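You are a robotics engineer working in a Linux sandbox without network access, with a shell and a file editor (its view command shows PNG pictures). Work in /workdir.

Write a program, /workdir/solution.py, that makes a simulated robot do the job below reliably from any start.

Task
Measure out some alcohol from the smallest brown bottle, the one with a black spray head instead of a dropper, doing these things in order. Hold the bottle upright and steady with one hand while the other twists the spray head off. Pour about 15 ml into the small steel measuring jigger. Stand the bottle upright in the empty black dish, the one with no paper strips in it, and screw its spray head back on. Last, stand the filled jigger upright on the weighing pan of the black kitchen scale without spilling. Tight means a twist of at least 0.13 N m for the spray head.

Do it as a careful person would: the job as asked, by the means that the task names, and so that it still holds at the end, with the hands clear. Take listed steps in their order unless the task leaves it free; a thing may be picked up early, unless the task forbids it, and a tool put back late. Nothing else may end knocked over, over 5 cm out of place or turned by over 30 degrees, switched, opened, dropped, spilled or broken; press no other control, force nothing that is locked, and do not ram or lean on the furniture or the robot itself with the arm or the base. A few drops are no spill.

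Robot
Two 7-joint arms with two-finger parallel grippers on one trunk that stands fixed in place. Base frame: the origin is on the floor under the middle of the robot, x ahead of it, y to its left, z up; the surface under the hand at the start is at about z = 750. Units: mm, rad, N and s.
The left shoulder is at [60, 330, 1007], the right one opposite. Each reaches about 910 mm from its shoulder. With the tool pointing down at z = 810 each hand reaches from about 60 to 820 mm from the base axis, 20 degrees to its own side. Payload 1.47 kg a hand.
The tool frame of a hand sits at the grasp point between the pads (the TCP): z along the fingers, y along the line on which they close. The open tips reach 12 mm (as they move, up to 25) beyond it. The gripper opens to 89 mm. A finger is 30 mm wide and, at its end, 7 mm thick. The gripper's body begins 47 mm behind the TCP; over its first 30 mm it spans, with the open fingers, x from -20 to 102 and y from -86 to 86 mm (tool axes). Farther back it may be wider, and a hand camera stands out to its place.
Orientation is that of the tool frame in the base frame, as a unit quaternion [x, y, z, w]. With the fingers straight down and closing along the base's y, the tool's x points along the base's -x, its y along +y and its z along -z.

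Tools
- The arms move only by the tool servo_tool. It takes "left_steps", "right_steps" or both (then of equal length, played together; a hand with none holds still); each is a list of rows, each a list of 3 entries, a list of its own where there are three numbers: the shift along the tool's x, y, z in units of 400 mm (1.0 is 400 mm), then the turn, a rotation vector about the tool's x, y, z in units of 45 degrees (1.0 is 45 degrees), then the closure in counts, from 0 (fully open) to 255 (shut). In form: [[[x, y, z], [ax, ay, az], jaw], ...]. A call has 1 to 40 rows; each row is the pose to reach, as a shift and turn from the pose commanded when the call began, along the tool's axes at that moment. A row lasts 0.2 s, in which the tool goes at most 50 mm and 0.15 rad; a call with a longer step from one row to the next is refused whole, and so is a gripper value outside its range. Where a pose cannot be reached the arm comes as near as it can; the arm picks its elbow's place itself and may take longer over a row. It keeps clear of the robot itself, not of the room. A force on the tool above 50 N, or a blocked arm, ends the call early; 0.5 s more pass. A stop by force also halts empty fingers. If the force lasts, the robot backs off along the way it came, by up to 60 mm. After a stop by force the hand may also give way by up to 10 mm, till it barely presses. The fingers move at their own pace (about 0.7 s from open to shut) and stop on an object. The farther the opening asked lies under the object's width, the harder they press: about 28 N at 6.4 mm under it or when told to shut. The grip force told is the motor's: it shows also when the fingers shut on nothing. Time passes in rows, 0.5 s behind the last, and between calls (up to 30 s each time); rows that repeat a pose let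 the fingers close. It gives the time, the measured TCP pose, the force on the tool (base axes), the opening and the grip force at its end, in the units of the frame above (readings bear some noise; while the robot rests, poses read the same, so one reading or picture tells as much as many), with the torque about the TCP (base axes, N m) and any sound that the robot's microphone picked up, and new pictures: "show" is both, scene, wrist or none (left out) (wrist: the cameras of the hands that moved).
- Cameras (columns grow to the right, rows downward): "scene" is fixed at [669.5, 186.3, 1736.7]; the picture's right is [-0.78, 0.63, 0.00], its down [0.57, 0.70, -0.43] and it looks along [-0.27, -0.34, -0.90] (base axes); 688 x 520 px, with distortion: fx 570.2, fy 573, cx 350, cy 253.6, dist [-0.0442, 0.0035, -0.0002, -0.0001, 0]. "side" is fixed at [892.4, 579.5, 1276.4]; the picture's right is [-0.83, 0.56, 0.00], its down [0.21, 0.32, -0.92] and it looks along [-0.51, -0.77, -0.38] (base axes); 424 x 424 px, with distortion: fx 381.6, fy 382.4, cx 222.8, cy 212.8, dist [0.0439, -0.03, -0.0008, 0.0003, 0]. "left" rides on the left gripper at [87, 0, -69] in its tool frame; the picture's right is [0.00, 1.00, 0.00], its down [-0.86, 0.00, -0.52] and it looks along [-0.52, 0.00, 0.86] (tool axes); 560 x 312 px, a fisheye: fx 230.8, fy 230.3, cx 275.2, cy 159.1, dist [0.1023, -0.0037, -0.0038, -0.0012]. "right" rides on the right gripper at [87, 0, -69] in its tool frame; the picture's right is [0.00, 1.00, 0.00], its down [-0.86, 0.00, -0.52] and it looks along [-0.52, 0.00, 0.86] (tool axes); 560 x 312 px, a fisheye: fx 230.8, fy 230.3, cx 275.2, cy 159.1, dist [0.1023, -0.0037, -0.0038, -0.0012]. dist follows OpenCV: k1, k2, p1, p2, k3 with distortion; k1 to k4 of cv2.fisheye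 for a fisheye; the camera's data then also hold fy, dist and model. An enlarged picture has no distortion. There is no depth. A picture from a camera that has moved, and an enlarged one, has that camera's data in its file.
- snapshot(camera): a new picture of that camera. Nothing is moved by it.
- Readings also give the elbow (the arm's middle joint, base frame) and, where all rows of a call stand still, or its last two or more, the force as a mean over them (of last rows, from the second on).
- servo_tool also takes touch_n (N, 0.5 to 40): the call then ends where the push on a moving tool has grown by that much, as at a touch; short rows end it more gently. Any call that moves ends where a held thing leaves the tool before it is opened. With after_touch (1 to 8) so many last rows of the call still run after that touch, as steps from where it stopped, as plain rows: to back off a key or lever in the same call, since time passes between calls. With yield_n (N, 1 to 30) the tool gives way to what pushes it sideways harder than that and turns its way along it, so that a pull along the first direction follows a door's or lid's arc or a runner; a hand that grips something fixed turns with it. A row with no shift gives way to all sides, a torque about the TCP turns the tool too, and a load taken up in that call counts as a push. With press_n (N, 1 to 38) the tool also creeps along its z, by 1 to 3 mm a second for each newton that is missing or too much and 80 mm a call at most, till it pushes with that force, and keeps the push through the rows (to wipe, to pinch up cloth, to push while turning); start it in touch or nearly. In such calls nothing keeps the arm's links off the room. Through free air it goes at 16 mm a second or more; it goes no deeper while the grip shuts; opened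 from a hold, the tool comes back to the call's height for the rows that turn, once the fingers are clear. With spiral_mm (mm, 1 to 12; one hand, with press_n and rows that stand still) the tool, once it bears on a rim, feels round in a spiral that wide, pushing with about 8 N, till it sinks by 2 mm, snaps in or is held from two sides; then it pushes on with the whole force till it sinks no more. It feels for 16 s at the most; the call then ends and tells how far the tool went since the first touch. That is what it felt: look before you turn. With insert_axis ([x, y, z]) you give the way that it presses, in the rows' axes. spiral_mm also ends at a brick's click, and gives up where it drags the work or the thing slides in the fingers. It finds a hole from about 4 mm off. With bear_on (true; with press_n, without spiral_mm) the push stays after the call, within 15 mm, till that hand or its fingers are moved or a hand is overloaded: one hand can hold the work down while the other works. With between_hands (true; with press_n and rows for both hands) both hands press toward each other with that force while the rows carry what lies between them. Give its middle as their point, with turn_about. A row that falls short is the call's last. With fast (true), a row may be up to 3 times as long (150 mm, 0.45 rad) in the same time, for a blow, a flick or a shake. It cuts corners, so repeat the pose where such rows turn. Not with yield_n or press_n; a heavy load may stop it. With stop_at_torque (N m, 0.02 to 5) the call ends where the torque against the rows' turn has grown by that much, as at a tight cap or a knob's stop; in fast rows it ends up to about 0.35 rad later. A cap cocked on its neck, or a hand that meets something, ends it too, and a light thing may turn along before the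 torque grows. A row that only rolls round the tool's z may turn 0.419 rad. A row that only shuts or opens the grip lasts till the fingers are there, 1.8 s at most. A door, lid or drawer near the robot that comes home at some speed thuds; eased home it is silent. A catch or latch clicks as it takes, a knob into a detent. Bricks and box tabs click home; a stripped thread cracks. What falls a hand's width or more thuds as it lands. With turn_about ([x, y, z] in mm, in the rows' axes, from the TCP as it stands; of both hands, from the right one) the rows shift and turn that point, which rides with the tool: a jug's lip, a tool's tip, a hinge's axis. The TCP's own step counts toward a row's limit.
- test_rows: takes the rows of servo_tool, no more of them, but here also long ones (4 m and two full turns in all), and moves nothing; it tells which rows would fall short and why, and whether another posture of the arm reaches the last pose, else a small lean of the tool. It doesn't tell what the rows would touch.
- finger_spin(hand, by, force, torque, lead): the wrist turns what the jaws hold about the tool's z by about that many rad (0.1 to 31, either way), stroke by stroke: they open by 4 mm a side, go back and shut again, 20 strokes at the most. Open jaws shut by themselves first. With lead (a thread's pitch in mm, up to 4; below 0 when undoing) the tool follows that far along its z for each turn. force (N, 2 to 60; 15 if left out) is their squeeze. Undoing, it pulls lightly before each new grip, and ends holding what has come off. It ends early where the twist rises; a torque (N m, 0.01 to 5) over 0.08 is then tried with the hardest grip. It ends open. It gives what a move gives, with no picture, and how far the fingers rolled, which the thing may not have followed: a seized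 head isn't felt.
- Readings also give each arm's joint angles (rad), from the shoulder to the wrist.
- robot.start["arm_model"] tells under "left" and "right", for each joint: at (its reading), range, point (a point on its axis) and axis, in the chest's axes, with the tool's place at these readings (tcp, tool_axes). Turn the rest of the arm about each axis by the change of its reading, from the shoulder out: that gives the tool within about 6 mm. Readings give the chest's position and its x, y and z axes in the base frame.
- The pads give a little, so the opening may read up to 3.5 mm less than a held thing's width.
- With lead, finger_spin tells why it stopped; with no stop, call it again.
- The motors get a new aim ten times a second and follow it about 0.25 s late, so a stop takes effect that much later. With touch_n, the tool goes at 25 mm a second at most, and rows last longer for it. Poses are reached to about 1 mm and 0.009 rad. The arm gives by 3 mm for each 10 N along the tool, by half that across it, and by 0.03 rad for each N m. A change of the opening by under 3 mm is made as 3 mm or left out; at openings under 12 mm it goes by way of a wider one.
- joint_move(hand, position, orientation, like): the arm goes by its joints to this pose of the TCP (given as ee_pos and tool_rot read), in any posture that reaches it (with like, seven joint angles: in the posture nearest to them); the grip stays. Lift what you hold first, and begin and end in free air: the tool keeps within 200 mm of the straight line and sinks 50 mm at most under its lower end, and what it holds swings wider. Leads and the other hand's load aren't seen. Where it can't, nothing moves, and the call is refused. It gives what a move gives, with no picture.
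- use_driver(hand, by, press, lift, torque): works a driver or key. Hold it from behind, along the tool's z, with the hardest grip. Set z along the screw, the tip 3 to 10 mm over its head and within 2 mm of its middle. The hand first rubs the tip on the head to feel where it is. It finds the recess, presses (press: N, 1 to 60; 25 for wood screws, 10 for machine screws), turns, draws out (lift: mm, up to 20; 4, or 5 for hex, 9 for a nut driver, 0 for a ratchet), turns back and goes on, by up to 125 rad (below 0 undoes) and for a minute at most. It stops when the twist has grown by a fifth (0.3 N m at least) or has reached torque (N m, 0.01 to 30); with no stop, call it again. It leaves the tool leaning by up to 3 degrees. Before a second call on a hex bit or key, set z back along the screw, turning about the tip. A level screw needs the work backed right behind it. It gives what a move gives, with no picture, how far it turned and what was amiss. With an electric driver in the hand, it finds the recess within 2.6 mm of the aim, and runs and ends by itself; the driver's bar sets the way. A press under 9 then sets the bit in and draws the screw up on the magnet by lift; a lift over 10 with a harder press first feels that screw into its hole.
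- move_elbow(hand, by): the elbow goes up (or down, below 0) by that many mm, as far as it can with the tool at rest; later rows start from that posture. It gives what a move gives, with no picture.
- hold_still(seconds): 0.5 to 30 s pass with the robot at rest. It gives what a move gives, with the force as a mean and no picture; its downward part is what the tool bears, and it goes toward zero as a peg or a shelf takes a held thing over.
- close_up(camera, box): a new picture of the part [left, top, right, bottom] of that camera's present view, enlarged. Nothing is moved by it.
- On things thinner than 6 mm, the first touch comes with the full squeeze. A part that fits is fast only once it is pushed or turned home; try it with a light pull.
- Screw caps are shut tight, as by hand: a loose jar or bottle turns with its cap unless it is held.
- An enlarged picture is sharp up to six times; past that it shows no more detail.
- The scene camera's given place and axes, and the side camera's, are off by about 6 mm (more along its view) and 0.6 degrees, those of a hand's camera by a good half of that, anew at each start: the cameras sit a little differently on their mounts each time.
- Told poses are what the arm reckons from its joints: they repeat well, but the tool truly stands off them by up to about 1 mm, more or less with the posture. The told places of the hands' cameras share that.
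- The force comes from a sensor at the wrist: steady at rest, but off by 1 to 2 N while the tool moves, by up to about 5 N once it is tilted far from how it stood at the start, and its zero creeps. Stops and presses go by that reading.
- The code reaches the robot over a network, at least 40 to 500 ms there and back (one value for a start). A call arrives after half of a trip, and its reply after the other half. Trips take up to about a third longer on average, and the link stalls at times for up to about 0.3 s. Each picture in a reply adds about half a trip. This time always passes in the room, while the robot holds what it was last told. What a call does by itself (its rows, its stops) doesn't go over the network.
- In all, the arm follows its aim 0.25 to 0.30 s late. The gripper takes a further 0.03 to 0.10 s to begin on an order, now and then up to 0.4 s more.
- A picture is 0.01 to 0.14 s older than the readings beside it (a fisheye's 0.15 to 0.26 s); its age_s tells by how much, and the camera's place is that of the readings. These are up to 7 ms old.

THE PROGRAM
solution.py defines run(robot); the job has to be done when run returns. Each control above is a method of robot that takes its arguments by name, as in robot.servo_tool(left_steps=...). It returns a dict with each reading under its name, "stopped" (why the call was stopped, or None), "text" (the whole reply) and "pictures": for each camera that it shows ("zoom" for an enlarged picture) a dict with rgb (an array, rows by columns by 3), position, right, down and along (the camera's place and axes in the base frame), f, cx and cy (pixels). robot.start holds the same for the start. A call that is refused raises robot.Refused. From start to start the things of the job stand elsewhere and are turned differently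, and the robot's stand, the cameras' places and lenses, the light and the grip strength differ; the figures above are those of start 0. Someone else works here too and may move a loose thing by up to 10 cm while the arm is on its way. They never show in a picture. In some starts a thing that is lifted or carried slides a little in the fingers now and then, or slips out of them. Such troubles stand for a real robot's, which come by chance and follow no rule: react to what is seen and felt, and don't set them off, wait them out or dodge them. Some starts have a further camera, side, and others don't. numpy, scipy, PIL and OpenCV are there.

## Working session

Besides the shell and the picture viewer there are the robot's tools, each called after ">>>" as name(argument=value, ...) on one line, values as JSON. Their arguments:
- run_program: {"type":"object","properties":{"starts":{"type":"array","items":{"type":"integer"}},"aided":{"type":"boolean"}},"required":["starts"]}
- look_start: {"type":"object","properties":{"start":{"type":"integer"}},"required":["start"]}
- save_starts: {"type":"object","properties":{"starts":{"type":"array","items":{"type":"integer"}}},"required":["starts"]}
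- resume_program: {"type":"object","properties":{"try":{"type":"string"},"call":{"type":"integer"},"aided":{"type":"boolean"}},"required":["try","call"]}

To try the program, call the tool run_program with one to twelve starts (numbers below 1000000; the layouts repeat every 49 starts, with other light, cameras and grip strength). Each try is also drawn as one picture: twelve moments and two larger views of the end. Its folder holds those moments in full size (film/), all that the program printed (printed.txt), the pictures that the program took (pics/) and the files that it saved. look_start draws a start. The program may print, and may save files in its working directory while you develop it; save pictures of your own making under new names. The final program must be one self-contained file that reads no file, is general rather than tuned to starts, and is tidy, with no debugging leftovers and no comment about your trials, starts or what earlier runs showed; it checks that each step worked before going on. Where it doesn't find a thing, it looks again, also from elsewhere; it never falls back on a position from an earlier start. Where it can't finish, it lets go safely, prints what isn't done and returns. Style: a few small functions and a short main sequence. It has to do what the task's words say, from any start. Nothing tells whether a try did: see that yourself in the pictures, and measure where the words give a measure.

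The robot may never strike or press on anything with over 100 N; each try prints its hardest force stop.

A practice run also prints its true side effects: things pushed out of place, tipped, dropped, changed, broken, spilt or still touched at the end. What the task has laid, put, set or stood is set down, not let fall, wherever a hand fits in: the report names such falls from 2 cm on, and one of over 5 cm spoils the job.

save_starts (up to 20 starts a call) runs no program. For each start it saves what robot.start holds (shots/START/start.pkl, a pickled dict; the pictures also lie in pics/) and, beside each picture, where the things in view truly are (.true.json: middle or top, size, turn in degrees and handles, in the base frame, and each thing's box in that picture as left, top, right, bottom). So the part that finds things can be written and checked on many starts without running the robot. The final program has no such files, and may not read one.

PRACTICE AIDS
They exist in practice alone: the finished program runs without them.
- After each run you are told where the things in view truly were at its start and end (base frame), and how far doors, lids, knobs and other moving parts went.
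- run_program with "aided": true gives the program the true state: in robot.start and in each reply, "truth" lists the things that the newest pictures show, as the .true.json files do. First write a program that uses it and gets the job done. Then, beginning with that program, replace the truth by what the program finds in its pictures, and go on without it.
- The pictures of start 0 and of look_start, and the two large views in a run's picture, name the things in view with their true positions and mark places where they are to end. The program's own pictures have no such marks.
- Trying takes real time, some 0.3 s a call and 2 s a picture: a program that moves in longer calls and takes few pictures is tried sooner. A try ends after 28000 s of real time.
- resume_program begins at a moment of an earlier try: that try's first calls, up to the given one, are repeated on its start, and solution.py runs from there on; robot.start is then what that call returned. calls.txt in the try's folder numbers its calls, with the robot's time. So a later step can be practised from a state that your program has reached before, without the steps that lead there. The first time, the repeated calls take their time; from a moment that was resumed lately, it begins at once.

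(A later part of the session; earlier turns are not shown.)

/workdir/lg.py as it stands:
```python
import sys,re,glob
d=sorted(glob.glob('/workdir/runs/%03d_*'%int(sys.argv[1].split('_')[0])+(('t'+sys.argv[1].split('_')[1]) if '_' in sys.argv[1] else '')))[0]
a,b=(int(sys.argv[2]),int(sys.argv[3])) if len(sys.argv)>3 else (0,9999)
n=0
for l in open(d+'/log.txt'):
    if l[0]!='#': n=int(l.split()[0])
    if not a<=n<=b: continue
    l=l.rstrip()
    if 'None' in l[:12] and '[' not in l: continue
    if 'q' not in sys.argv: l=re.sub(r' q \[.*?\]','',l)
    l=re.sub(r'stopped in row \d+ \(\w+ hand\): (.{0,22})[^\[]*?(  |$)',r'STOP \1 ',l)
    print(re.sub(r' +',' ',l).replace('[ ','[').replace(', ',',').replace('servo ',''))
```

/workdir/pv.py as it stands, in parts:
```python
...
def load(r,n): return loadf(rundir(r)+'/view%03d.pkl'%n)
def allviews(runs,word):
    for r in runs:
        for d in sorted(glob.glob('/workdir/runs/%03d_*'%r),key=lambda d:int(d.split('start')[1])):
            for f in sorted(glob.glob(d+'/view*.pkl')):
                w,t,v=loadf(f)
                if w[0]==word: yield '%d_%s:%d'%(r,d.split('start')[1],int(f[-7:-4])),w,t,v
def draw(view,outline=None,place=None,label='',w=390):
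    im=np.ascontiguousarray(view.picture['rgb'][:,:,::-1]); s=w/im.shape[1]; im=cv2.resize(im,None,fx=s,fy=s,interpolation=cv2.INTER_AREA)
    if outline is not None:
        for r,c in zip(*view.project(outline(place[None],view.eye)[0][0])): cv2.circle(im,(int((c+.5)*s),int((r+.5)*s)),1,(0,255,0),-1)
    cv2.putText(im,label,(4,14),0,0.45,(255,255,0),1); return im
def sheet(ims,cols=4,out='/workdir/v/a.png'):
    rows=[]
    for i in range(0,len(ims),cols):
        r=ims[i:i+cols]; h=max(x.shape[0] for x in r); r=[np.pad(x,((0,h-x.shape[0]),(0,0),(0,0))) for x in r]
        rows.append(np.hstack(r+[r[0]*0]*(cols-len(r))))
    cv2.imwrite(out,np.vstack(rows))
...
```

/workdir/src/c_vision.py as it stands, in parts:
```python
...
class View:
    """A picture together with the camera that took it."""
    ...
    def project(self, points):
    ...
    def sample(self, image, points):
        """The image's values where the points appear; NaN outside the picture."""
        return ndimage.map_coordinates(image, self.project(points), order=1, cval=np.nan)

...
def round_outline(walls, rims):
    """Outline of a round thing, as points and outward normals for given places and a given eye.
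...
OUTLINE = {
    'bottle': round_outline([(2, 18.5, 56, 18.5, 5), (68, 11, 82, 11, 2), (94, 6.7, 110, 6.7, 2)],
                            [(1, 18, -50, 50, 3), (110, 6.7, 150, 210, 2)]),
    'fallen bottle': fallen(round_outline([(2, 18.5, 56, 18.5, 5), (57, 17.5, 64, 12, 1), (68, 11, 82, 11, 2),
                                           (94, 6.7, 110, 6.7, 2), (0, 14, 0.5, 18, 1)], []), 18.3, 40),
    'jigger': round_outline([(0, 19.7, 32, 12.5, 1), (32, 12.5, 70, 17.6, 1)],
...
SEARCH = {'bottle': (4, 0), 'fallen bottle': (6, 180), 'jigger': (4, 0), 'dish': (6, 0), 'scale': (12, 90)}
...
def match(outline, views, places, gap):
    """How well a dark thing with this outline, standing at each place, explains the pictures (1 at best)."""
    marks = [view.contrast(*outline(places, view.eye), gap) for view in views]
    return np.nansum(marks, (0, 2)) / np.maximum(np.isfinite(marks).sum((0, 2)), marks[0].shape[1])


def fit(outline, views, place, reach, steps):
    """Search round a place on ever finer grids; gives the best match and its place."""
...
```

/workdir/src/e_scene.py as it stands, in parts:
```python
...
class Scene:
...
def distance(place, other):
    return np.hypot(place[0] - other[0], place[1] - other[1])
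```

```bash
cd /workdir; python lg.py 31_2 72 85 | cut -c1-200 | grep -v '^# rough'; echo; python lg.py 31_4 16 34 | cut -c1-200 | grep -v '^# rough'; echo; python lg.py 31_6 18 32 | cut -c1-200 | grep -v '^# rough'; grep -h "left the tool" runs/031*/log.txt | cut -c1-50; tail -3 runs/031_start2/calls.txt | cut -c1-400
```

```text
72 160.4 r [435.5 -167.8 845.9 -106.9 89.6] F [-0.2 0.3 0. ] Tz 0.02 w 32.0
73 162.0 r [435. -167.8 845.8 -106.8 89.6] F [-1.9 1. -0.1] Tz 0.02 w 21.6 bottle[435,-166,750,0,-102] head[435,-166,763,0,177]
74 164.7 r [435.3 -167.7 846.4 -37.3 89.7] F [-0.4 1.1 0.1] Tz 0.02 w 21.6 bottle[434,-166,750,0,-103] head[434,-166,763,0,-114]
75 166.0 r [435.1 -168. 847. -37.3 89.7] F [0.2 0.8 -1.2] Tz 0.02 w 21.6 STOP the force on the tool bottle[434,-167,751,0,-103] head[434,-167,764,0,-114]
76 167.4 r [435.1 -168.2 847. -37.3 90. ] F [0.1 0.3 0.1] Tz 0.01 w 31.6
77 170.1 r [435.4 -167.6 846.7 -107.2 89.8] F [0. 0.1 0.1] Tz 0.01 w 31.6
78 171.4 r [435. -167.6 846.7 -107.2 89.8] F [-1.7 0.5 0.5] Tz 0.01 w 22.0 bottle[435,-167,751,0,-102] head[435,-167,764,0,-113]
79 174.2 r [435.2 -167.6 846.6 -36.8 89.9] F [-1.6 -0.1 0. ] Tz 0.01 w 22.0 bottle[434,-167,751,0,-102] head[435,-167,764,0,-43]
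80 176.9 r [435.9 -167.6 858.8 -37. 89.7] F [0. 0.1 0. ] Tz 0.01 w 22.0 bottle[434,-167,751,0,-103] head[436,-167,776,0,-43]
81 178.9 r [435.3 -167.2 873.4 -71.8 90. ] F [0. 0. -0.2] Tz 0.01 w 22.0 head[435,-166,791,0,-78]
82 182.2 r [434.9 -168.4 992.7 -72.2 90.2] F [-0.1 0.1 -0.2] Tz 0.01 w 22.0 head[435,-168,910,1,-78]
# neck bottle 0.88 [432.9 -166.9 750. 0. ] [435.2 -167.6 750. 0. ] | true [434,-167,751,0,-103] v15
84 186.1 r joint [400.2 -520.5 1100. 39.8 65.1] F [0. 0.3 0.2] Tz 0.0 w 21.6 head[417,-504,918,29,40]
85 186.8 l [432.4 -161.4 795.5 -72.1 15.1] F [-1.4 -1. -0.2] Tz 0.28 w 37.2 STOP the held thing left th bottle[434,-167,754,0,-103] head[407,-516,748,90,-46]
# FAILED the left hand lost what it held

16 41.8 l [657.8 19. 862.7 -42.8 29.8] F [-0.6 2. 0.9] Tz -0.14 w 88.8
# fine jigger 0.89 [720.8 -32. 750. 0. ] | true [721,-33,750,0,-88] v8
18 44.2 l [658.1 19.4 863. -42.8 30. ] F [-0.5 1.5 0.9] Tz -0.11 w 60.0
19 46.5 l [717.7 -29. 788.2 -43.3 29.9] F [-0.4 1.2 0.9] Tz -0.09 w 60.0
20 48.2 l [717.6 -28.8 788.4 -43.3 29.9] F [-0.6 1.4 1.4] Tz -0.05 w 30.4
21 52.6 l [717.1 -29.4 913.2 -43.3 29.8] F [-0.5 1.5 0.3] Tz -0.1 w 30.4 jigger[720,-34,875,0,-88]
# put jigger [540. -70. 750. 0.] 0.12 [526.8 -42.7 928.5 -64.1 30. ] | true [720,-34,875,0,-88]
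22 55.1 l [527. -43. 928.9 -64. 30.4] F [-0.8 1.9 0.6] Tz -0.03 w 0.0 STOP the held thing left th jigger[593,-159,742,90,-164]
23 57.0 l [527. -43.2 928.9 -64.1 30.4] F [-0.8 1.7 0.8] Tz -0.01 w 88.8
24 60.1 l [526.8 -43.1 1010.4 -63.9 30.4] F [-0.9 1.6 0.7] Tz 0.02 w 88.8
25 63.6 l joint [449.5 189.9 1099.9 -0.1 74.8] F [0.5 0.2 0.4] Tz -0.01 w 88.8
26 66.2 r joint [450.2 -189.5 1099.7 0. 75.2] F [-0.5 -0.3 0.3] Tz 0.02 w 88.8
29 70.4 l joint [540.2 190.2 1029.5 0. 35.1] F [0. 0.7 1. ] Tz -0.07 w 88.8
30 72.9 r joint [539.5 -190. 1029.8 -0. 35. ] F [-1.5 -1. 0.8] Tz 0.13 w 88.8
33 76.7 l joint [640.7 150.5 989.8 -14.8 30. ] F [-0.1 1.1 0.8] Tz -0.12 w 88.8
34 78.9 r joint [640.5 -150.2 990.1 15. 29.8] F [-1.5 -0.8 0.7] Tz 0.06 w 88.8

18 41.0 l [722.7 -37.3 863.4 -18.8 29.9] F [0.1 0.7 0.5] Tz -0.12 w 60.0
19 43.4 l [798.6 -60.8 788.9 -18.8 29.8] F [0.1 0.5 0.1] Tz -0.09 w 60.0
20 45.1 l [798.4 -60.9 788.8 -18.9 29.8] F [-0.2 0.8 0.5] Tz -0.13 w 30.4
21 49.3 l [798.4 -61. 913.4 -19.2 30. ] F [0. 0.7 -0.1] Tz -0.1 w 30.4 jigger[800,-63,870,5,117]
# put jigger [520. -80. 750. 0.] 0.02 [491. -71.3 928.5 -16.6 30. ] | true [800,-63,870,5,117]
22 52.4 l [567.5 -69.5 924.9 -17.2 29.9] F [0.3 0.7 0.3] Tz -0.14 w 0.0 STOP the held thing left th jigger[719,-113,742,90,69]
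23 54.4 l [567.8 -69.5 924.8 -17.2 29.9] F [0.5 0.8 0.6] Tz -0.15 w 88.8
24 57.2 l [567.2 -69.7 1010.6 -17. 29.9] F [-0.1 1. 0.4] Tz -0.16 w 88.8
25 60.2 l joint [449.7 190.5 1099.8 -0.1 74.8] F [0.5 0.7 0.2] Tz -0.05 w 88.8
26 63.4 r joint [449.7 -190.7 1100.1 0. 74.9] F [0.2 -0.4 -0.6] Tz 0.02 w 88.8
29 67.8 l joint [540.2 190.1 1029.9 -0.1 35.2] F [0. 0.8 0. ] Tz -0.14 w 88.8
30 70.2 r joint [540.1 -190.6 1030.3 -0.1 35.2] F [0.7 -1.4 -1.6] Tz 0.18 w 88.8
85 186.8 l servo [ 432.4 -161.4  795.5  -72.1   15
22 55.1 l servo [527.  -43.  928.9 -64.   30.4] F 
22 52.4 l servo [567.5 -69.5 924.9 -17.2  29.9] F 
83 182.4 s close_up
84 186.1 s joint_move
85 186.8 s servo_tool
```

```bash
cd /workdir
python - <<'EOF'
from pv import *
ims=[]
for r in ('31_4','31_6'):
    for n,w,t,v in allviews([31],'lookout'):
        if n.startswith(r) and t['jigger'][3]==90:
            for x in v:
                row,col=x.project(np.array([*t['jigger'][:2],770.]))
                if 20<row<290 and 20<col<540:
                    im=np.pad(x.picture['rgb'],((60,60),(60,60),(0,0)))[int(row):int(row)+120,int(col):int(col)+120,::-1]
                    im=cv2.resize(im,(260,260),interpolation=cv2.INTER_CUBIC); cv2.putText(im,n,(4,14),0,0.45,(255,255,0),1); ims.append(im)
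sheet(ims,6)
EOF
for s in 1 3 5; do python lg.py 31_$s | grep -E '^# (plan|put|fine|turned|neck)' | cut -c1-110 | grep -v "plan bottle \[[0-9]*\. -\?[0-9]*\. 750. 0.\]" | awk '{printf "%s; ", substr($0,3,62)} END {print "\n"}' | sed 's/ 750. 0. *//g' | cut -c1-2200; done
```

```text
fine scale 0.66 [422.4 132.] | true [420,130,750,0,-9; fine dish 0.55 [468. -345.6] | true [465,-346,750,0,-; fine bottle 0.62 [775.6 -143.2] | true [775,-144,750,; fine jigger 0.90 [774.8 98.] | true [773,98,750,0,-90; plan jigger [774.8 98.] ((0.48 left 26.14) (0.38 righ; fine jigger 0.83 [772. 98.] | true [773,98,750,0,-90] ; fine jigger 0.83 [772. 98.8] | true [773,98,750,0,-90; put jigger [500. -80.] 0.09 [470.6 -72.6 928.5 -14.2 3; fine jigger 0.92 [500.8 -78.8] | true [501,-80,750,0,; plan bottle [775.6 -143.2] ((0.57 left -58.35) (0.65 ; fine bottle 0.47 [777.6 -149.2] | true [775,-144,750,; fine bottle 0.43 [782.4 -156.] | true [775,-144,750,0; put bottle [620. -20.] 0.28 [610.4 15.4 924.8 -74.8 15; fine bottle 0.60 [617.2 -12.] | true [616,-7,750,0,-6; plan bottle [617.2 -12.] ((1.41 left -64.41)) | true ; fine bottle 0.45 [619.6 -12.8] | true [616,-7,750,0,-; fine bottle 0.62 [618.4 -13.2] | true [616,-7,750,0,-; neck bottle 0.84 [620.1 -17.5] [618.4 -13.2]; fine jigger 0.86 [500.8 -80.] | true [501,-80,750,0,-; put bottle [468. -345.6 755. 0. ] 0.79 [460.1 -309.8 929.8 -77; fine dish 0.45 [468. -346.2] | true [465,-346,750,0,-; neck bottle 0.66 [464.6 -341.6 755. 0. ] [468. -346.2 755. 0. ; turned 433.25 True; fine bottle 0.69 [466.1 -341.5 755. 0. ] | true [466,-341,755,; plan jigger [500.8 -80.] ((0.66 left -24.01) (0.59 ri; fine jigger 0.49 [500.4 -79.2] | true [501,-80,750,0,; fine jigger 0.68 [500.8 -79.2] | true [501,-80,750,0,; put jigger [437.4 132. 768. 0. ] 0.42 [421.2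 106.4 946.5 57.6 ; fine scale 0.68 [418.8 129.6] | true [420,130,750,0,-; fine jigger 0.21 [431.8 133.6 768. 0. ] | true [433,127,768,0,; fine jigger 0.32 [453.8 24.4] | true [433,127,768,0,-; 

fine scale 0.73 [420. 177.6] | true [420,180,750,0,-9; fine dish 0.53 [390.6 -212.4] | true [390,-209,750,0,; fine jigger 0.00 [714.8 -369.2] | true [851,-11,750,0; fine bottle 0.61 [778. -92.] | true [775,-94,750,0,-50; fine jigger 0.79 [851.2 -10.] | true [851,-11,750,0,-; plan jigger [851.2 -10.] ((0.45 left -30.63) (0.70 ri; fine jigger 0.77 [849.2 -11.2] | true [851,-11,750,0,; fine jigger 0.92 [850.4 -11.2] | true [851,-11,750,0,; put jigger [500. -50.] 0.06 [469.7 -49.3 928.5 -1.2 30; fine jigger 0.87 [501.2 -51.2] | true [501,-50,750,0,; fine bottle 0.46 [775.6 -96.8] | true [775,-94,750,0,; fine bottle 0.39 [771.2 -90.] | true [775,-94,750,0,-; put bottle [630. -70.] 0.12 [616.8 -35.7 924.8 -68.9 1; fine bottle 0.65 [632.8 -78.8] | true [632,-77,750,0,; plan bottle [632.8 -78.8] ((1.09 left -70.82)) | true; fine bottle 0.42 [632.8 -80.] | true [632,-77,750,0,-; fine bottle 0.64 [632.8 -78.8] | true [632,-77,750,0,; neck bottle 0.87 [631.5 -79.5] [632.8 -78.8]; fine jigger 0.94 [501.2 -50.] | true [501,-50,750,0,2; put bottle [390.6 -212.4 755. 0. ] 0.80 [394.1 -175.9 929.8 -9; fine dish 0.42 [391.8 -202.8] | true [390,-209,750,0,; neck bottle 0.71 [390.4 -201.8 755. 0. ] [391.8 -202.8 755. 0.; turned 362.26 True; fine bottle 0.63 [391.3 -199.4 755. 0. ] | true [392,-201,755,; plan jigger [501.2 -50.] ((0.56 left -21.82) (0.48 ri; fine jigger 0.51 [500. -48.8] | true [501,-50,750,0,2; fine jigger 0.67 [500. -49.6] | true [501,-50,750,0,2; put jigger [435. 177.6 768. 0. ] 0.24 [417.7 152.7 946.5 55.3 ; fine scale 0.59 [417.6 181.2] | true [420,180,750,0,-; fine jigger 0.19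 [417. 156. 768. 0.] | true [433,183,768,0,80]; fine jigger 0.33 [438.6 35.6] | true [433,183,768,0,8; fine jigger 0.29 [486.6 56.4] | true [433,183,768,0,8; fine jigger 0.41 [452.2 427.2] | true [433,183,768,0,; plan jigger [452.2 427.2] ((0.85 left -39.43) (0.44 r; fine jigger 0.02 [445. 433.6] | true [433,183,768,0,8; fine jigger 0.36 [529.8 326.4] | true [433,183,768,0,; fine jigger 0.33 [369.4 537.6] | true [433,183,768,0,; fine jigger 0.32 [440.2 456.] | true [433,183,768,0,8; fine jigger 0.21 [371.8 528.4] | true [433,183,768,0,; fine jigger 0.36 [425.4 562.] | true [433,183,768,0

fine scale 0.59 [369.6 80.4] | true [370,80,750,0,-90; fine dish 0.46 [320.4 -126.] | true [315,-119,750,0,4; fine bottle 0.02 [703.2 -324.] | true [725,-194,750,0; fine jigger 0.02 [655.6 -202.] | true [707,58,750,0,-; fine bottle 0.55 [725.2 -196.] | true [725,-194,750,0; fine jigger 0.93 [706. 56.8] | true [707,58,750,0,-25; plan jigger [706. 56.8] ((0.68 left 28.51) (0.46 righ; fine jigger 0.85 [705.2 54.8] | true [707,58,750,0,-2; fine jigger 0.91 [706. 57.6] | true [707,58,750,0,-25; put jigger [540. -90.] 0.20 [511.5 -79.8 928.5 -19.7 3; fine jigger 0.94 [540.8 -90.8] | true [542,-89,750,0,; plan bottle [725.2 -196.] ((0.92 left -68.61) (0.71 r; fine bottle 0.41 [734. -194.] | true [725,-194,750,0,-; fine bottle 0.49 [735.2 -190.4] | true [725,-194,750,; put bottle [470. -200.] 0.16 [464.6 -236.3 924.8 81.5 ; fine bottle 0.51 [470.8 -208.] | true [468,-210,750,0; plan bottle [470.8 -208.] ((2.07 right 72.35) (1.63 l; fine bottle 0.40 [471.6 -210.8] | true [468,-210,750,; fine bottle 0.60 [470.8 -210.8] | true [468,-210,750,; neck bottle 0.86 [470.5 -211.8] [470.8 -210.8; fine jigger 0.92 [541.6 -89.6] | true [542,-89,750,0,; put bottle [320.4 -126. 755. 0. ] 1.11 [285. -116.1 929.8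 -15.; fine dish 0.48 [313.2 -117.] | true [315,-119,750,0,4; neck bottle 0.80 [310.9 -116.7 755. 0. ] [313.2 -117. 755. 0. ; turned 360.81 True; fine bottle 0.57 [309.8 -116.9 755. 0. ] | true [311,-117,755,; plan jigger [541.6 -89.6] ((0.91 left -23.25) (0.59 r; fine jigger 0.80 [540.8 -90.4] | true [542,-89,750,0,; fine jigger 0.66 [542. -89.2] | true [542,-89,750,0,-; put jigger [384.6 80.4 768. 0. ] 0.26 [386.6 50.2 946.5 93.7 3; fine scale 0.75 [369.6 78.] | true [370,80,750,0,-90]; fine jigger 0.22 [373.8 85.6 768. 0. ] | true [386,77,768,0,-3; 
```

View /workdir/v/a.png

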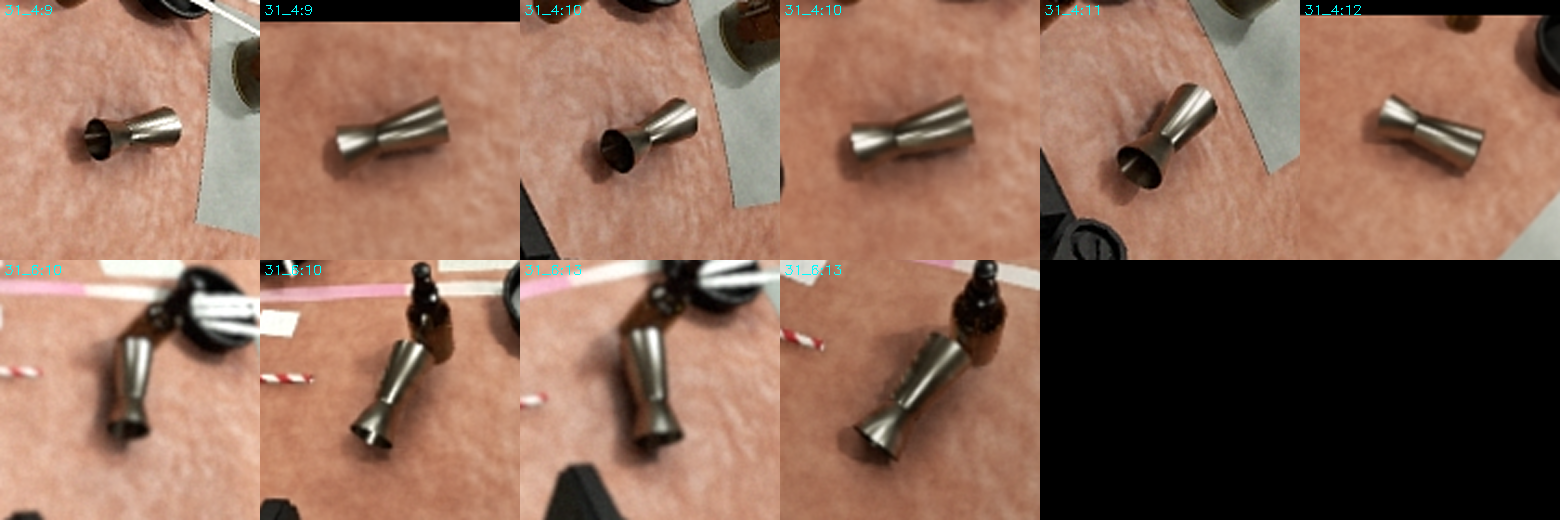

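```bash
cd /workdir; python lg.py 31_1 28 62 | cut -c1-170 | grep -v '^# rough' | grep -v "^# plan"; python lg.py 31_1 | grep -E '^# (fine bottle|neck)' | grep -o 'v[0-9]*$' | tr '\n' ' ';  python lg.py 31_5 | grep -E '^# (fine bottle|fine jigger)' | grep -o 'v[0-9]*$' | tr '\n' ' '; python lg.py 31_1 | grep -E '^# (fine jigger)' | grep -o 'v[0-9]*$' | tr '\n' ' '
```

```text
# fine jigger 0.92 [500.8 -78.8 750. 0. ] | true [501,-80,750,0,-129] v9
29 64.4 r [444.9 -65.8 1009.1 -14.1 30. ] F [0.2 -0.4 -0.1] Tz 0.05 w 88.7
30 71.5 r joint [400.3 -519.9 1099.8 40.3 65.1] F [0.3 -0.1 0.3] Tz 0.02 w 88.7
31 75.0 l joint [741.6 -87.8 997.6 -58.2 15.1] F [-0.8 -1.5 -2.5] Tz 0.21 w 88.7
# fine bottle 0.47 [777.6 -149.2 750. 0. ] | true [775,-144,750,0,-50] v10
33 77.2 l [725.9 -62.3 844.6 -58.3 14.9] F [-0.9 -1.2 -2.2] Tz 0.19 w 88.7
# fine bottle 0.43 [782.4 -156. 750. 0. ] | true [775,-144,750,0,-50] v11
35 79.0 l [725.9 -62.2 845.2 -58.3 14.9] F [-0.8 -1.3 -2.2] Tz 0.19 w 61.9
36 81.5 l [778.1 -150.2 791.7 -58.5 15. ] F [-0.7 -1. -2.2] Tz 0.16 w 61.9
37 83.0 l [777.5 -149.8 792.6 -58.5 14.9] F [-0.9 -1.3 -2.2] Tz 0.23 w 36.4 bottle[774,-144,750,0,-50] head[774,-144,760,0,-50]
38 87.1 l [778.4 -149.6 917.4 -58.4 14.9] F [-0.5 -1.2 -3.5] Tz 0.15 w 36.4 bottle[775,-144,875,0,-50] head[775,-144,885,0,-50]
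# put bottle [620. -20. 750. 0.] 0.28 [610.4 15.4 924.8 -74.8 15. ] | true [775,-144,875,0,-50]
39 90.1 l [610.2 16.5 925. -75. 15.3] F [-0.3 -1.4 -3.3] Tz 0.09 w 36.4 bottle[609,23,883,0,-66] head[609,22,893,0,-66]
40 92.8 l [618.5 -14. 813.9 -74.6 14.9] F [-0.4 -1.5 -2.9] Tz 0.12 w 36.4 bottle[617,-8,771,0,-66] head[617,-8,782,0,-66]
41 96.2 l [618.2 -13.5 792.5 -74.6 14.8] F [-0.5 -1.6 -1.8] Tz 0.14 w 36.4 STOP the force on the tool bottle[617,-7,750,0,-66] head[617,-7,760,0,-66]
42 97.8 l [617.4 -12.7 792.7 -75.2 14.8] F [-0.5 -1.8 -2. ] Tz 0.13 w 61.5 bottle[616,-7,750,0,-66] head[616,-7,760,0,-66]
43 99.9 l [594.3 70.9 845.5 -74.4 15.2] F [-0.6 -1.6 -2. ] Tz 0.14 w 61.5
44 101.4 l [594.4 70.7 845.5 -74.4 15.2] F [-0.6 -1.7 -1.9] Tz 0.14 w 88.4
# fine bottle 0.60 [617.2 -12. 750. 0. ] | true [616,-7,750,0,-66] v12
46 103.3 l [602.6 44. 997.7 -74.5 14.8] F [-0.5 -1.5 -2. ] Tz 0.12 w 88.7
47 105.6 l joint [589.1 47.3 996.9 -64.5 14.8] F [-0.6 -1.4 -2. ] Tz 0.16 w 88.4
# fine bottle 0.45 [619.6 -12.8 750. 0. ] | true [616,-7,750,0,-66] v13
49 107.6 l [575.3 73.5 845.5 -64.1 15.2] F [-0.8 -1.3 -1.9] Tz 0.19 w 88.4
# fine bottle 0.62 [618.4 -13.2 750. 0. ] | true [616,-7,750,0,-66] v14
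51 109.4 l [575.3 73.5 845.9 -64.3 15.2] F [-0.8 -1.4 -1.8] Tz 0.19 w 61.5
52 111.5 l [615.6 -6.3 792.1 -64.3 15.2] F [-0.6 -1.4 -1.8] Tz 0.16 w 61.5
53 113.0 l [615.5 -6. 792.2 -64.3 15.2] F [-0.7 -1.4 -1.9] Tz 0.17 w 37.1
54 116.4 r joint [618.4 -12.5 992.7 -64.5 90. ] F [0.6 -0.3 0.2] Tz 0.0 w 88.7
55 117.9 r [618.3 -12.6 992.9 -64.5 90. ] F [0.7 -0.3 0.2] Tz 0.0 w 36.0
56 121.0 r [618.6 -14.2 842.7 -98.9 90. ] F [0.7 -0.5 0.3] Tz 0.0 w 36.0
57 122.4 r [617. -12.9 843.4 -99.2 90. ] F [-2.5 -0.1 1.3] Tz 0.0 w 22.1 bottle[618,-7,750,0,-66] head[618,-7,760,0,-66]
58 125.2 r [620.6 -12.8 843.8 -29.3 89.9] F [2.1 2.4 0.8] Tz -0.04 w 22.1 bottle[615,-9,750,0,-66] head[615,-9,761,0,4]
59 126.5 r [620.3 -13.6 842.9 -29.2 89.9] F [0.8 -0.6 0.3] Tz 0.0 w 32.0 bottle[616,-7,750,0,-66] head[616,-7,761,0,4]
60 129.2 r [618.1 -13.4 843.8 -99.4 90.2] F [0.9 -0.2 0.2] Tz -0.01 w 32.0
61 130.5 r [617. -12.5 843.8 -99.3 90.2] F [-1.8 0.3 1.4] Tz 0.01 w 21.8 bottle[617,-7,750,0,-66] head[617,-7,761,0,4]
62 133.2 r [619.8 -13. 844.6 -29.4 89.8] F [1.8 3.1 0.3] Tz -0.04 w 21.8 bottle[615,-10,750,0,-66] head[615,-10,762,0,74]
v5 v10 v11 v12 v13 v14 v15 v18 v19 v4 v5 v7 v8 v9 v10 v11 v12 v13 v14 v15 v16 v18 v21 v22 v23 v25 v6 v7 v8 v9 v16 v20 v21 v23 v24 
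```

```bash
cd /workdir; python pv.py 31_1 11 12 14 15 18 19 23 31_5 11 12 25 31_3 25 26; python - <<'EOF'
from pv import *
import json
for s in (0,1,3,5):
    class R: pass
    r=R(); r.start=pickle.load(open(f'/workdir/shots/{s}/start.pkl','rb')); sc=Scene(r)
    print(s,[(round(a.trust,2),a.mount_error) for a in sc.arms])
w,t,v=load('31_1',14); print(v[0].eye-v[0].picture['position'])
EOF
```

```text
0 [(np.float64(0.84), array([-1.1, -1.3,  0.1])), (np.float64(0.88), array([-2.99,  6.9 , -1.21]))]
1 [(np.float64(0.94), array([-1.3,  0.9, -0.9])), (np.float64(0.88), array([ 6.9, -4.9, -2.4]))]
3 [(np.float64(0.91), array([ 5.8,  1.5, -7.3])), (np.float64(0.88), array([ 0.8 ,  2.4 , -0.59]))]
5 [(np.float64(0.88), array([ 1.5,  0.4, -0.9])), (np.float64(0.83), array([-0.21, -0.6 , -1.7 ]))]
[-1.34  0.69 -1.02]
```

View /workdir/v/a.png

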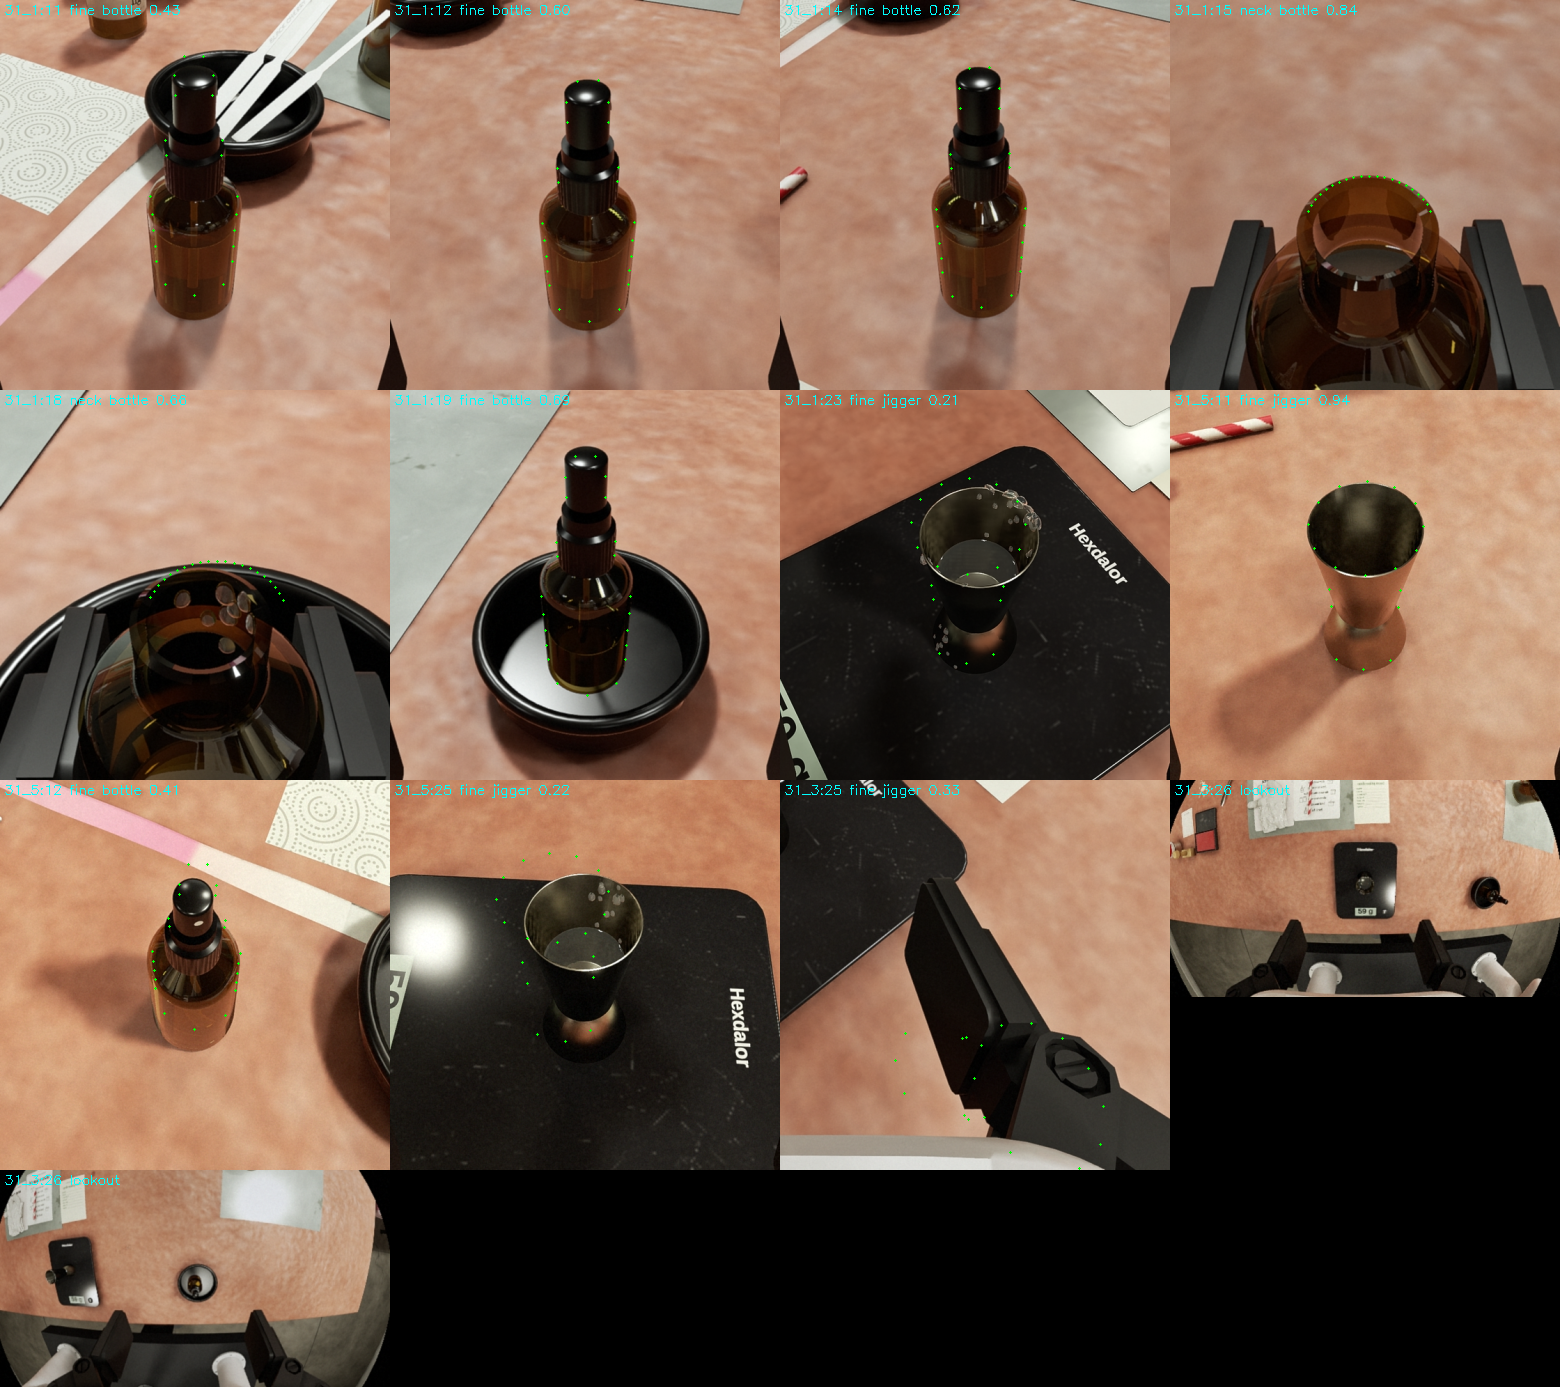

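```bash
cd /workdir; grep -h "left the tool" runs/031*/log.txt | grep -o "stopped in.*" | cut -c1-100; grep -h " the held" runs/031*/log.txt | grep -o "\] [a-z][^\[]*left th[^\[]*" ; cat > t9.py <<'EOF'
from pv import *
import pv
from collections import defaultdict
def mk(w):
    def contrast(self, points, normals, gap):
        rays = points - self.eye
        far = np.linalg.norm(rays, axis=-1, keepdims=True)
        seen = (normals ** 2).sum(-1, keepdims=True) - ((normals * rays).sum(-1, keepdims=True) / far) ** 2
        across = gap * normals / np.sqrt(np.maximum(seen, 0.1))
        blur = max(0.5, 0.4 * gap * self.picture['f'] / np.median(far))
        tone = np.log(cv2.GaussianBlur(self.rgb, (0, 0), blur) + 20) @ np.float32(w)
        return np.tanh((self.sample(tone, points + across) - self.sample(tone, points - across)) / 0.6)
    return contrast
D=list(allviews([30,31],'fine'))
for wts in ((1/3,1/3,1/3),(0,0,1),(-1,0,2)):
  View.contrast=mk(wts); res=defaultdict(list)
  for n,w,t,v in D:
    k=w[1]; tr=np.array(t[k],float); p=w[3].copy(); true=distance(p,tr)<30
    if k!='bottle' or w[2]<0.1: continue
    if true: p[2]=tr[2]
    step,turn=SEARCH[k]
    s,q=fit(OUTLINE[k],v,p,[30,30,0,min(turn,2*step)],[step/2,step/5]); res[k,true].append([s,distance(q,tr)])
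  print(wts)
  for k in sorted(res):
    a=np.array(res[k])
    if k[1]: print(' score',np.percentile(a[:,0],[0,10,50,100]),'err',np.percentile(a[:,1],[50,75,90,100]),len(a))
    else: print(' false',np.sort(a[:,0])[-5:])
w,t,v=load('31_1',15); print(w,t['bottle'],v[0].eye,v[0].axes,v[0].picture['f'],v[0].rgb.shape); print(v[0].project(np.array([616,-7,830.])))
EOF
python t9.py
```

```text
stopped in row 1 (right hand): the held thing left the tool; the comma heard  bottle[434, -167, 754,
stopped in row 9 (left hand): the held thing left the tool; the comman heard  jigger[593, -159, 742,
stopped in row 10 (left hand): the held thing left the tool; the comma heard  jigger[719, -113, 742,
] stopped in row 1 (right hand): the held thing left the tool; the comma heard  bottle
] stopped in row 9 (left hand): the held thing left the tool; the comman heard  jigger
] stopped in row 10 (left hand): the held thing left the tool; the comma heard  jigger
(0.3333333333333333, 0.3333333333333333, 0.3333333333333333)
 false [0.41 0.41 0.41 0.41 0.42]
 score [0.36 0.42 0.59 0.7 ] err [3.08 5.85 6.94 9.93] 36
(0, 0, 1)
 false [0.4  0.41 0.41 0.41 0.41]
 score [0.41 0.43 0.64 0.76] err [2.3  5.82 7.41 9.4 ] 36
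(-1, 0, 2)
 false [0.41 0.41 0.42 0.42 0.42]
 score [0.41 0.45 0.71 0.84] err [ 2.83  5.63  8.55 11.29] 36
('neck', 'bottle', np.float64(0.8352639334542411), array([620.1, -17.5, 750. ,   0. ]), array([618.4, -13.2, 750. ,   0. ])) [619, -13, 756, 0, -64] [596.17  28.3  898.28] [[-0.89 -0.46  0.  ]
 [-0.33  0.64 -0.69]
 [ 0.32 -0.61 -0.72]] 875.3 (560, 560, 3)
(np.float64(423.60643912467447), np.float64(272.4549689331739))
```

```bash
cd /workdir; python lg.py 31_1 74 86 | cut -c1-170 ; cat > t9.py <<'EOF'
from pv import *
ims=[]
for n,w,t,v in allviews([30,31],'fine'):
    if w[1]!='bottle': continue
    tr=np.array([*t['bottle'][:3],0],float)
    if distance(w[3],tr)>30 or w[2]<0.1: continue
    d=tr[:3]-v[0].eye; u=d[:2]/np.hypot(*d[:2]); e=(w[3]-tr)[:2]
    print(n,'%.2f'%w[2],'elev %.0f range %.0f'%(np.degrees(np.arctan2(-d[2]-50,np.hypot(*d[:2]))),np.linalg.norm(d)),'along %.1f side %.1f'%(e@u,e@[-u[1],u[0]]),v[0].picture.get('age_s'))
    if n in('31_1:11','31_1:12','31_1:14','31_1:19','31_3:12','31_5:12','31_5:13','30_0:24'): ims.append(draw(v[0],OUTLINE['bottle'],tr,n))
sheet(ims)
EOF
python t9.py
```

```text
74 157.6 r [620.5 -13.1 846.4 -29.7 89.7] F [1.4 2.3 0. ] Tz -0.04 w 21.8 bottle[615,-10,750,0,-66] head[615,-10,763,0,-78]
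75 159.0 r [620.3 -13.2 846.9 -29.3 89.6] F [0.7 0.4 0.1] Tz 0.01 w 21.8 STOP the force on the tool bottle[615,-10,751,0,-66] head[615,-10,764,0,-78]
76 160.3 r [620.1 -14.1 846.8 -29.3 89.7] F [0.7 -0.4 0.2] Tz -0.01 w 31.6
77 163.0 r [618.6 -13.6 846.6 -99.5 90.4] F [0.9 -0.7 0.4] Tz 0.0 w 32.0 bottle[615,-10,750,0,-66]
78 164.3 r [616.8 -12.2 846.9 -99.4 90.4] F [-2.7 -0.1 1.7] Tz 0.01 w 21.8 bottle[617,-9,750,0,-66] head[617,-9,764,0,-78]
79 167.0 r [618.2 -12.5 847. -29.5 89.9] F [-1.7 1. 1.3] Tz -0.01 w 21.8 bottle[615,-11,750,0,-66] head[616,-11,764,0,-8]
80 169.6 r [618.7 -13.3 855.9 -29.5 89.9] F [-0.1 -0.3 0.8] Tz -0.01 w 21.8 STOP the force on the tool bottle[616,-12,751,0,-66] head[617,-12,772,0,-8]
81 170.9 r [618.7 -13.3 855.7 -29.5 89.9] F [0.7 -0.7 0.4] Tz -0.01 w 32.0 bottle[616,-12,752,0,-66] head[616,-12,765,0,-7]
82 173.6 r [618.4 -12.7 847.6 -99.4 89.8] F [0.7 -0.8 0.6] Tz 0.0 w 32.0
83 175.0 r [617.6 -12. 847.4 -99.2 89.8] F [-1.9 -0.3 1.3] Tz -0.01 w 22.1 bottle[617,-11,752,0,-66] head[617,-11,765,0,-7]
84 177.7 r [619. -14.1 847.4 -30.2 90. ] F [-0.4 0.7 0.4] Tz -0.34 w 21.8 bottle[616,-12,751,0,-65] head[616,-12,765,0,-4]
85 179.2 r [618.9 -14.3 848. -30. 90. ] F [0. 0.1 -0.2] Tz -0.17 w 21.8 STOP the force on the tool bottle[616,-12,752,0,-65] head[616,-12,766,0,-4]
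86 180.5 r [619.3 -14.7 848.3 -29.5 90. ] F [0.7 -0.5 0.1] Tz -0.01 w 31.6
30_0:13 0.57 elev 60 range 436 along -1.0 side -1.2 0.229
30_0:22 0.43 elev 70 range 365 along 7.0 side -0.7 0.207
30_0:24 0.69 elev 46 range 241 along 1.0 side 0.4 0.216
30_0:26 0.63 elev 46 range 239 along 1.3 side 0.5 0.213
30_0:28 0.42 elev 70 range 365 along 5.2 side 0.8 0.226
30_0:30 0.63 elev 46 range 240 along 1.2 side 0.8 0.214
30_0:38 0.52 elev 47 range 239 along -0.5 side 0.7 0.218
31_1:5 0.62 elev 55 range 467 along 0.7 side 0.7 0.202
31_1:10 0.47 elev 70 range 365 along 5.8 side -0.5 0.224
31_1:11 0.43 elev 46 range 241 along 14.1 side -0.0 0.218
31_1:12 0.60 elev 49 range 233 along 5.1 side -0.2 0.195
31_1:13 0.45 elev 70 range 364 along 6.8 side 0.6 0.223
31_1:14 0.62 elev 47 range 239 along 6.6 side -0.7 0.227
31_1:19 0.69 elev 46 range 241 along 0.5 side -0.0 0.219
31_2:5 0.59 elev 60 range 440 along 5.8 side -0.5 0.223
31_2:10 0.44 elev 70 range 365 along 4.6 side 0.6 0.233
31_2:11 0.56 elev 47 range 241 along 5.8 side 0.5 0.22
31_2:12 0.57 elev 47 range 240 along 6.2 side -0.1 0.208
31_2:13 0.40 elev 71 range 363 along 4.6 side -1.3 0.207
31_2:14 0.64 elev 49 range 237 along 1.3 side -1.2 0.207
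31_3:6 0.61 elev 53 range 471 along 3.5 side 0.7 0.199
31_3:11 0.46 elev 69 range 374 along 2.7 side -1.1 0.236
31_3:12 0.39 elev 47 range 251 along -5.4 side -0.9 0.224
31_3:13 0.65 elev 45 range 255 along 2.0 side 0.1 0.228
31_3:14 0.42 elev 70 range 374 along 3.1 side -0.3 0.232
31_3:15 0.64 elev 47 range 249 along 2.0 side 0.1 0.233
31_3:20 0.63 elev 47 range 250 along -1.5 side -0.8 0.211
31_4:5 0.60 elev 58 range 452 along -0.0 side -1.3 0.157
31_5:7 0.55 elev 60 range 437 along 0.2 side -2.0 0.192
31_5:12 0.41 elev 70 range 367 along 8.2 side -3.8 0.22
31_5:13 0.49 elev 46 range 242 along 10.8 side -1.1 0.195
31_5:14 0.51 elev 48 range 237 along 2.4 side -2.5 0.21
31_5:15 0.40 elev 70 range 367 along 3.6 side -0.9 0.184
31_5:16 0.60 elev 48 range 241 along 2.8 side -0.9 0.209
31_5:21 0.57 elev 47 range 242 along -1.2 side -0.2 0.184
31_6:5 0.60 elev 54 range 467 along 2.3 side -1.7 0.239
```

View /workdir/v/a.png

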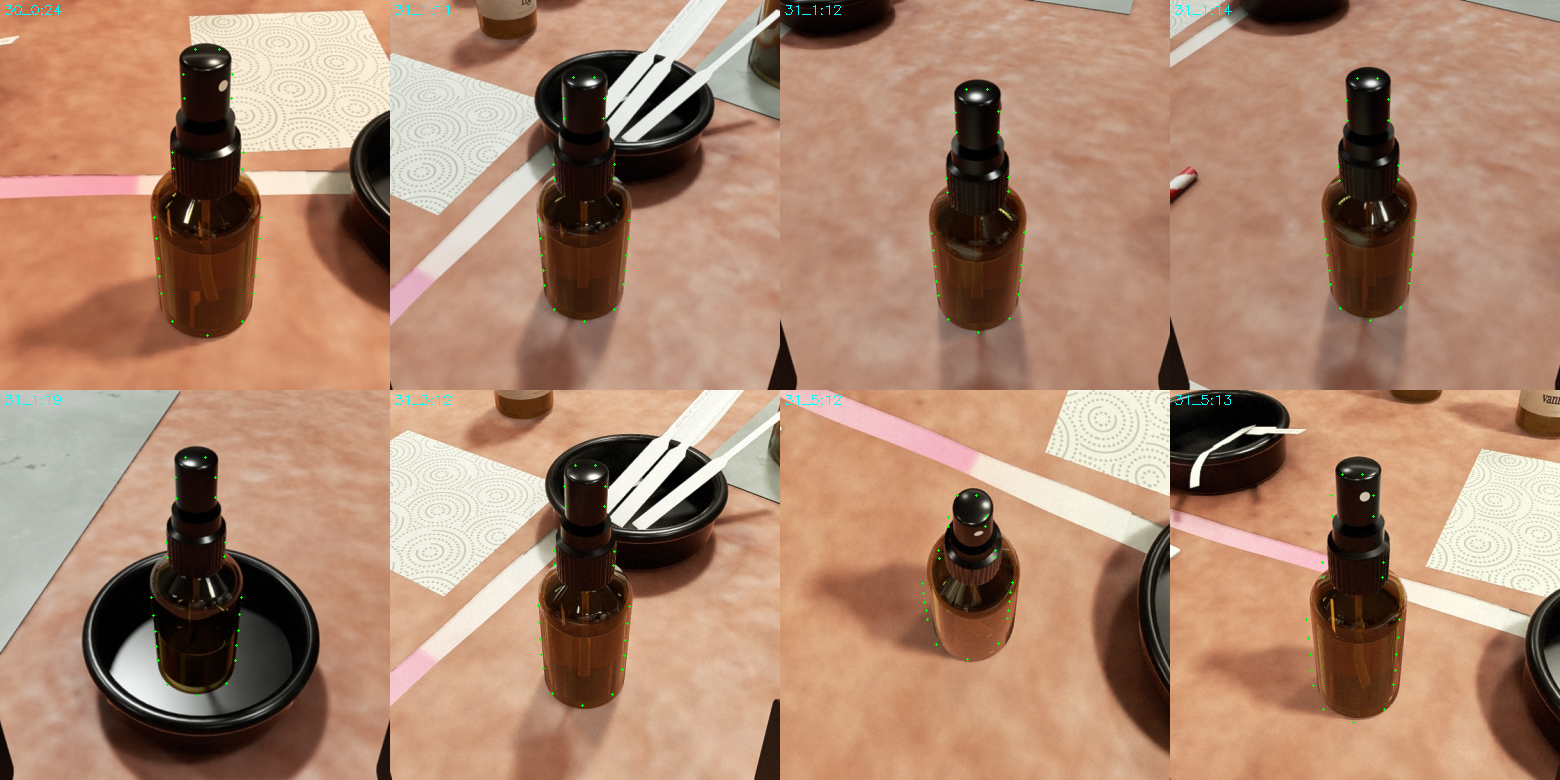

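```bash
cd /workdir; cat > t9.py <<'EOF'
from pv import *
def contrast(self, points, normals, gap):
        rays = points - self.eye
        far = np.linalg.norm(rays, axis=-1, keepdims=True)
        seen = (normals ** 2).sum(-1, keepdims=True) - ((normals * rays).sum(-1, keepdims=True) / far) ** 2
        across = gap * normals / np.sqrt(np.maximum(seen, 0.1))
        blur = max(0.5, 0.4 * gap * self.picture['f'] / np.median(far))
        tone = np.log(cv2.GaussianBlur(self.rgb[...,2], (0, 0), blur) + 20)
        return np.tanh((self.sample(tone, points + across) - self.sample(tone, points - across)) / 0.6)
View.contrast=contrast
D=[(n,w,np.array([*t['bottle'][:3],0],float),v) for n,w,t,v in allviews([30,31],'fine') if w[1]=='bottle' and w[2]>0.1]
T=[d for d in D if distance(d[1][3],d[2])<30]; F=[d for d in D if distance(d[1][3],d[2])>=30]
def peak(f,xs):
    return np.array([xs[np.argmax([match(f(x),v,tr[None],0.6)[0] for x in xs])] for n,w,tr,v in T])
for name,f,xs in (('top z',lambda x:round_outline([],[(x,6.7,150,210,5)]),np.arange(106,120,.5)),('foot r',lambda x:round_outline([],[(1,x,-50,50,5)]),np.arange(14,22,.5))):
    p=peak(f,xs); print(name,np.percentile(p,[10,25,50,75,90]))
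# widths: best half-distance between the two walls at each height
for z in (3,10,30,52,57,60,63,68,74,80,84,88,92,96,102,108):
    out=[]
    for n,w,tr,v in T:
        if np.linalg.norm(tr[:3]-v[0].eye)>300: continue
        rs=np.arange(5,22,.25); c=np.array([v[0].contrast(*round_outline([(z-.5,r,z+.5,r,1)],[])(tr[None],v[0].eye),0.6)[0] for r in rs])
        out.append((rs[np.nanargmax(c,0)].mean(),np.nanmax(c,0).mean()))
    print(z,np.median(out,0),end='; ')
print()
for name,o in (('old',OUTLINE['bottle']),
  ('new',round_outline([(3,18.3,56,18.3,5),(70,11,82,11,2),(94,6.9,110,6.9,2)],[(1,17.5,-60,60,5),(112.5,6.7,130,230,3)])),
  ('new2',round_outline([(3,18.3,56,18.3,5),(70,11,82,11,1),(94,6.9,110,6.9,2)],[(1,17.5,-60,60,5),(112.5,6.7,130,230,3),(57,18,105,125,2),(57,18,235,255,2)]))):
    a=np.array([[s,distance(q,tr)] for n,w,tr,v in T for s,q in [fit(o,v,np.r_[w[3][:2],tr[2],0],[30,30,0,0],[2,.8])]])
    f=[fit(o,v,w[3],[30,30,0,0],[2,.8])[0] for n,w,tr,v in F]
    print(name,' score',np.percentile(a[:,0],[0,10,50,100]),'err',np.percentile(a[:,1],[50,75,90,100]),'false',np.sort(f)[-3:])
EOF
python t9.py
```

```text
top z [109.25 111.   111.5  113.12 115.  ]
foot r [16.75 17.5  19.   19.5  20.5 ]
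3 [18.88  0.8 ]; 10 [18.75  0.75]; 30 [18.62  0.8 ]; 52 [16.62  0.93]; 57 [17.5   0.92]; 60 [14.75  0.93]; 63 [17.25  0.92]; 68 [13.38  0.9 ]; 74 [10.75  0.96]; 80 [10.62  0.98]; 84 [10.75  0.98]; 88 [9.75 0.97]; 92 [8.62 0.93]; 96 [6.75 0.98]; 102 [6.75 0.98]; 108 [6.75 0.98]; 
old  score [0.41 0.43 0.64 0.76] err [2.3  5.82 7.41 9.4 ] false [0.41 0.41 0.41]
new  score [0.38 0.39 0.65 0.85] err [2.06 3.56 5.43 6.83] false [0.33 0.35 0.35]
new2  score [0.38 0.46 0.65 0.81] err [1.91 2.38 3.01 5.02] false [0.38 0.38 0.38]
```

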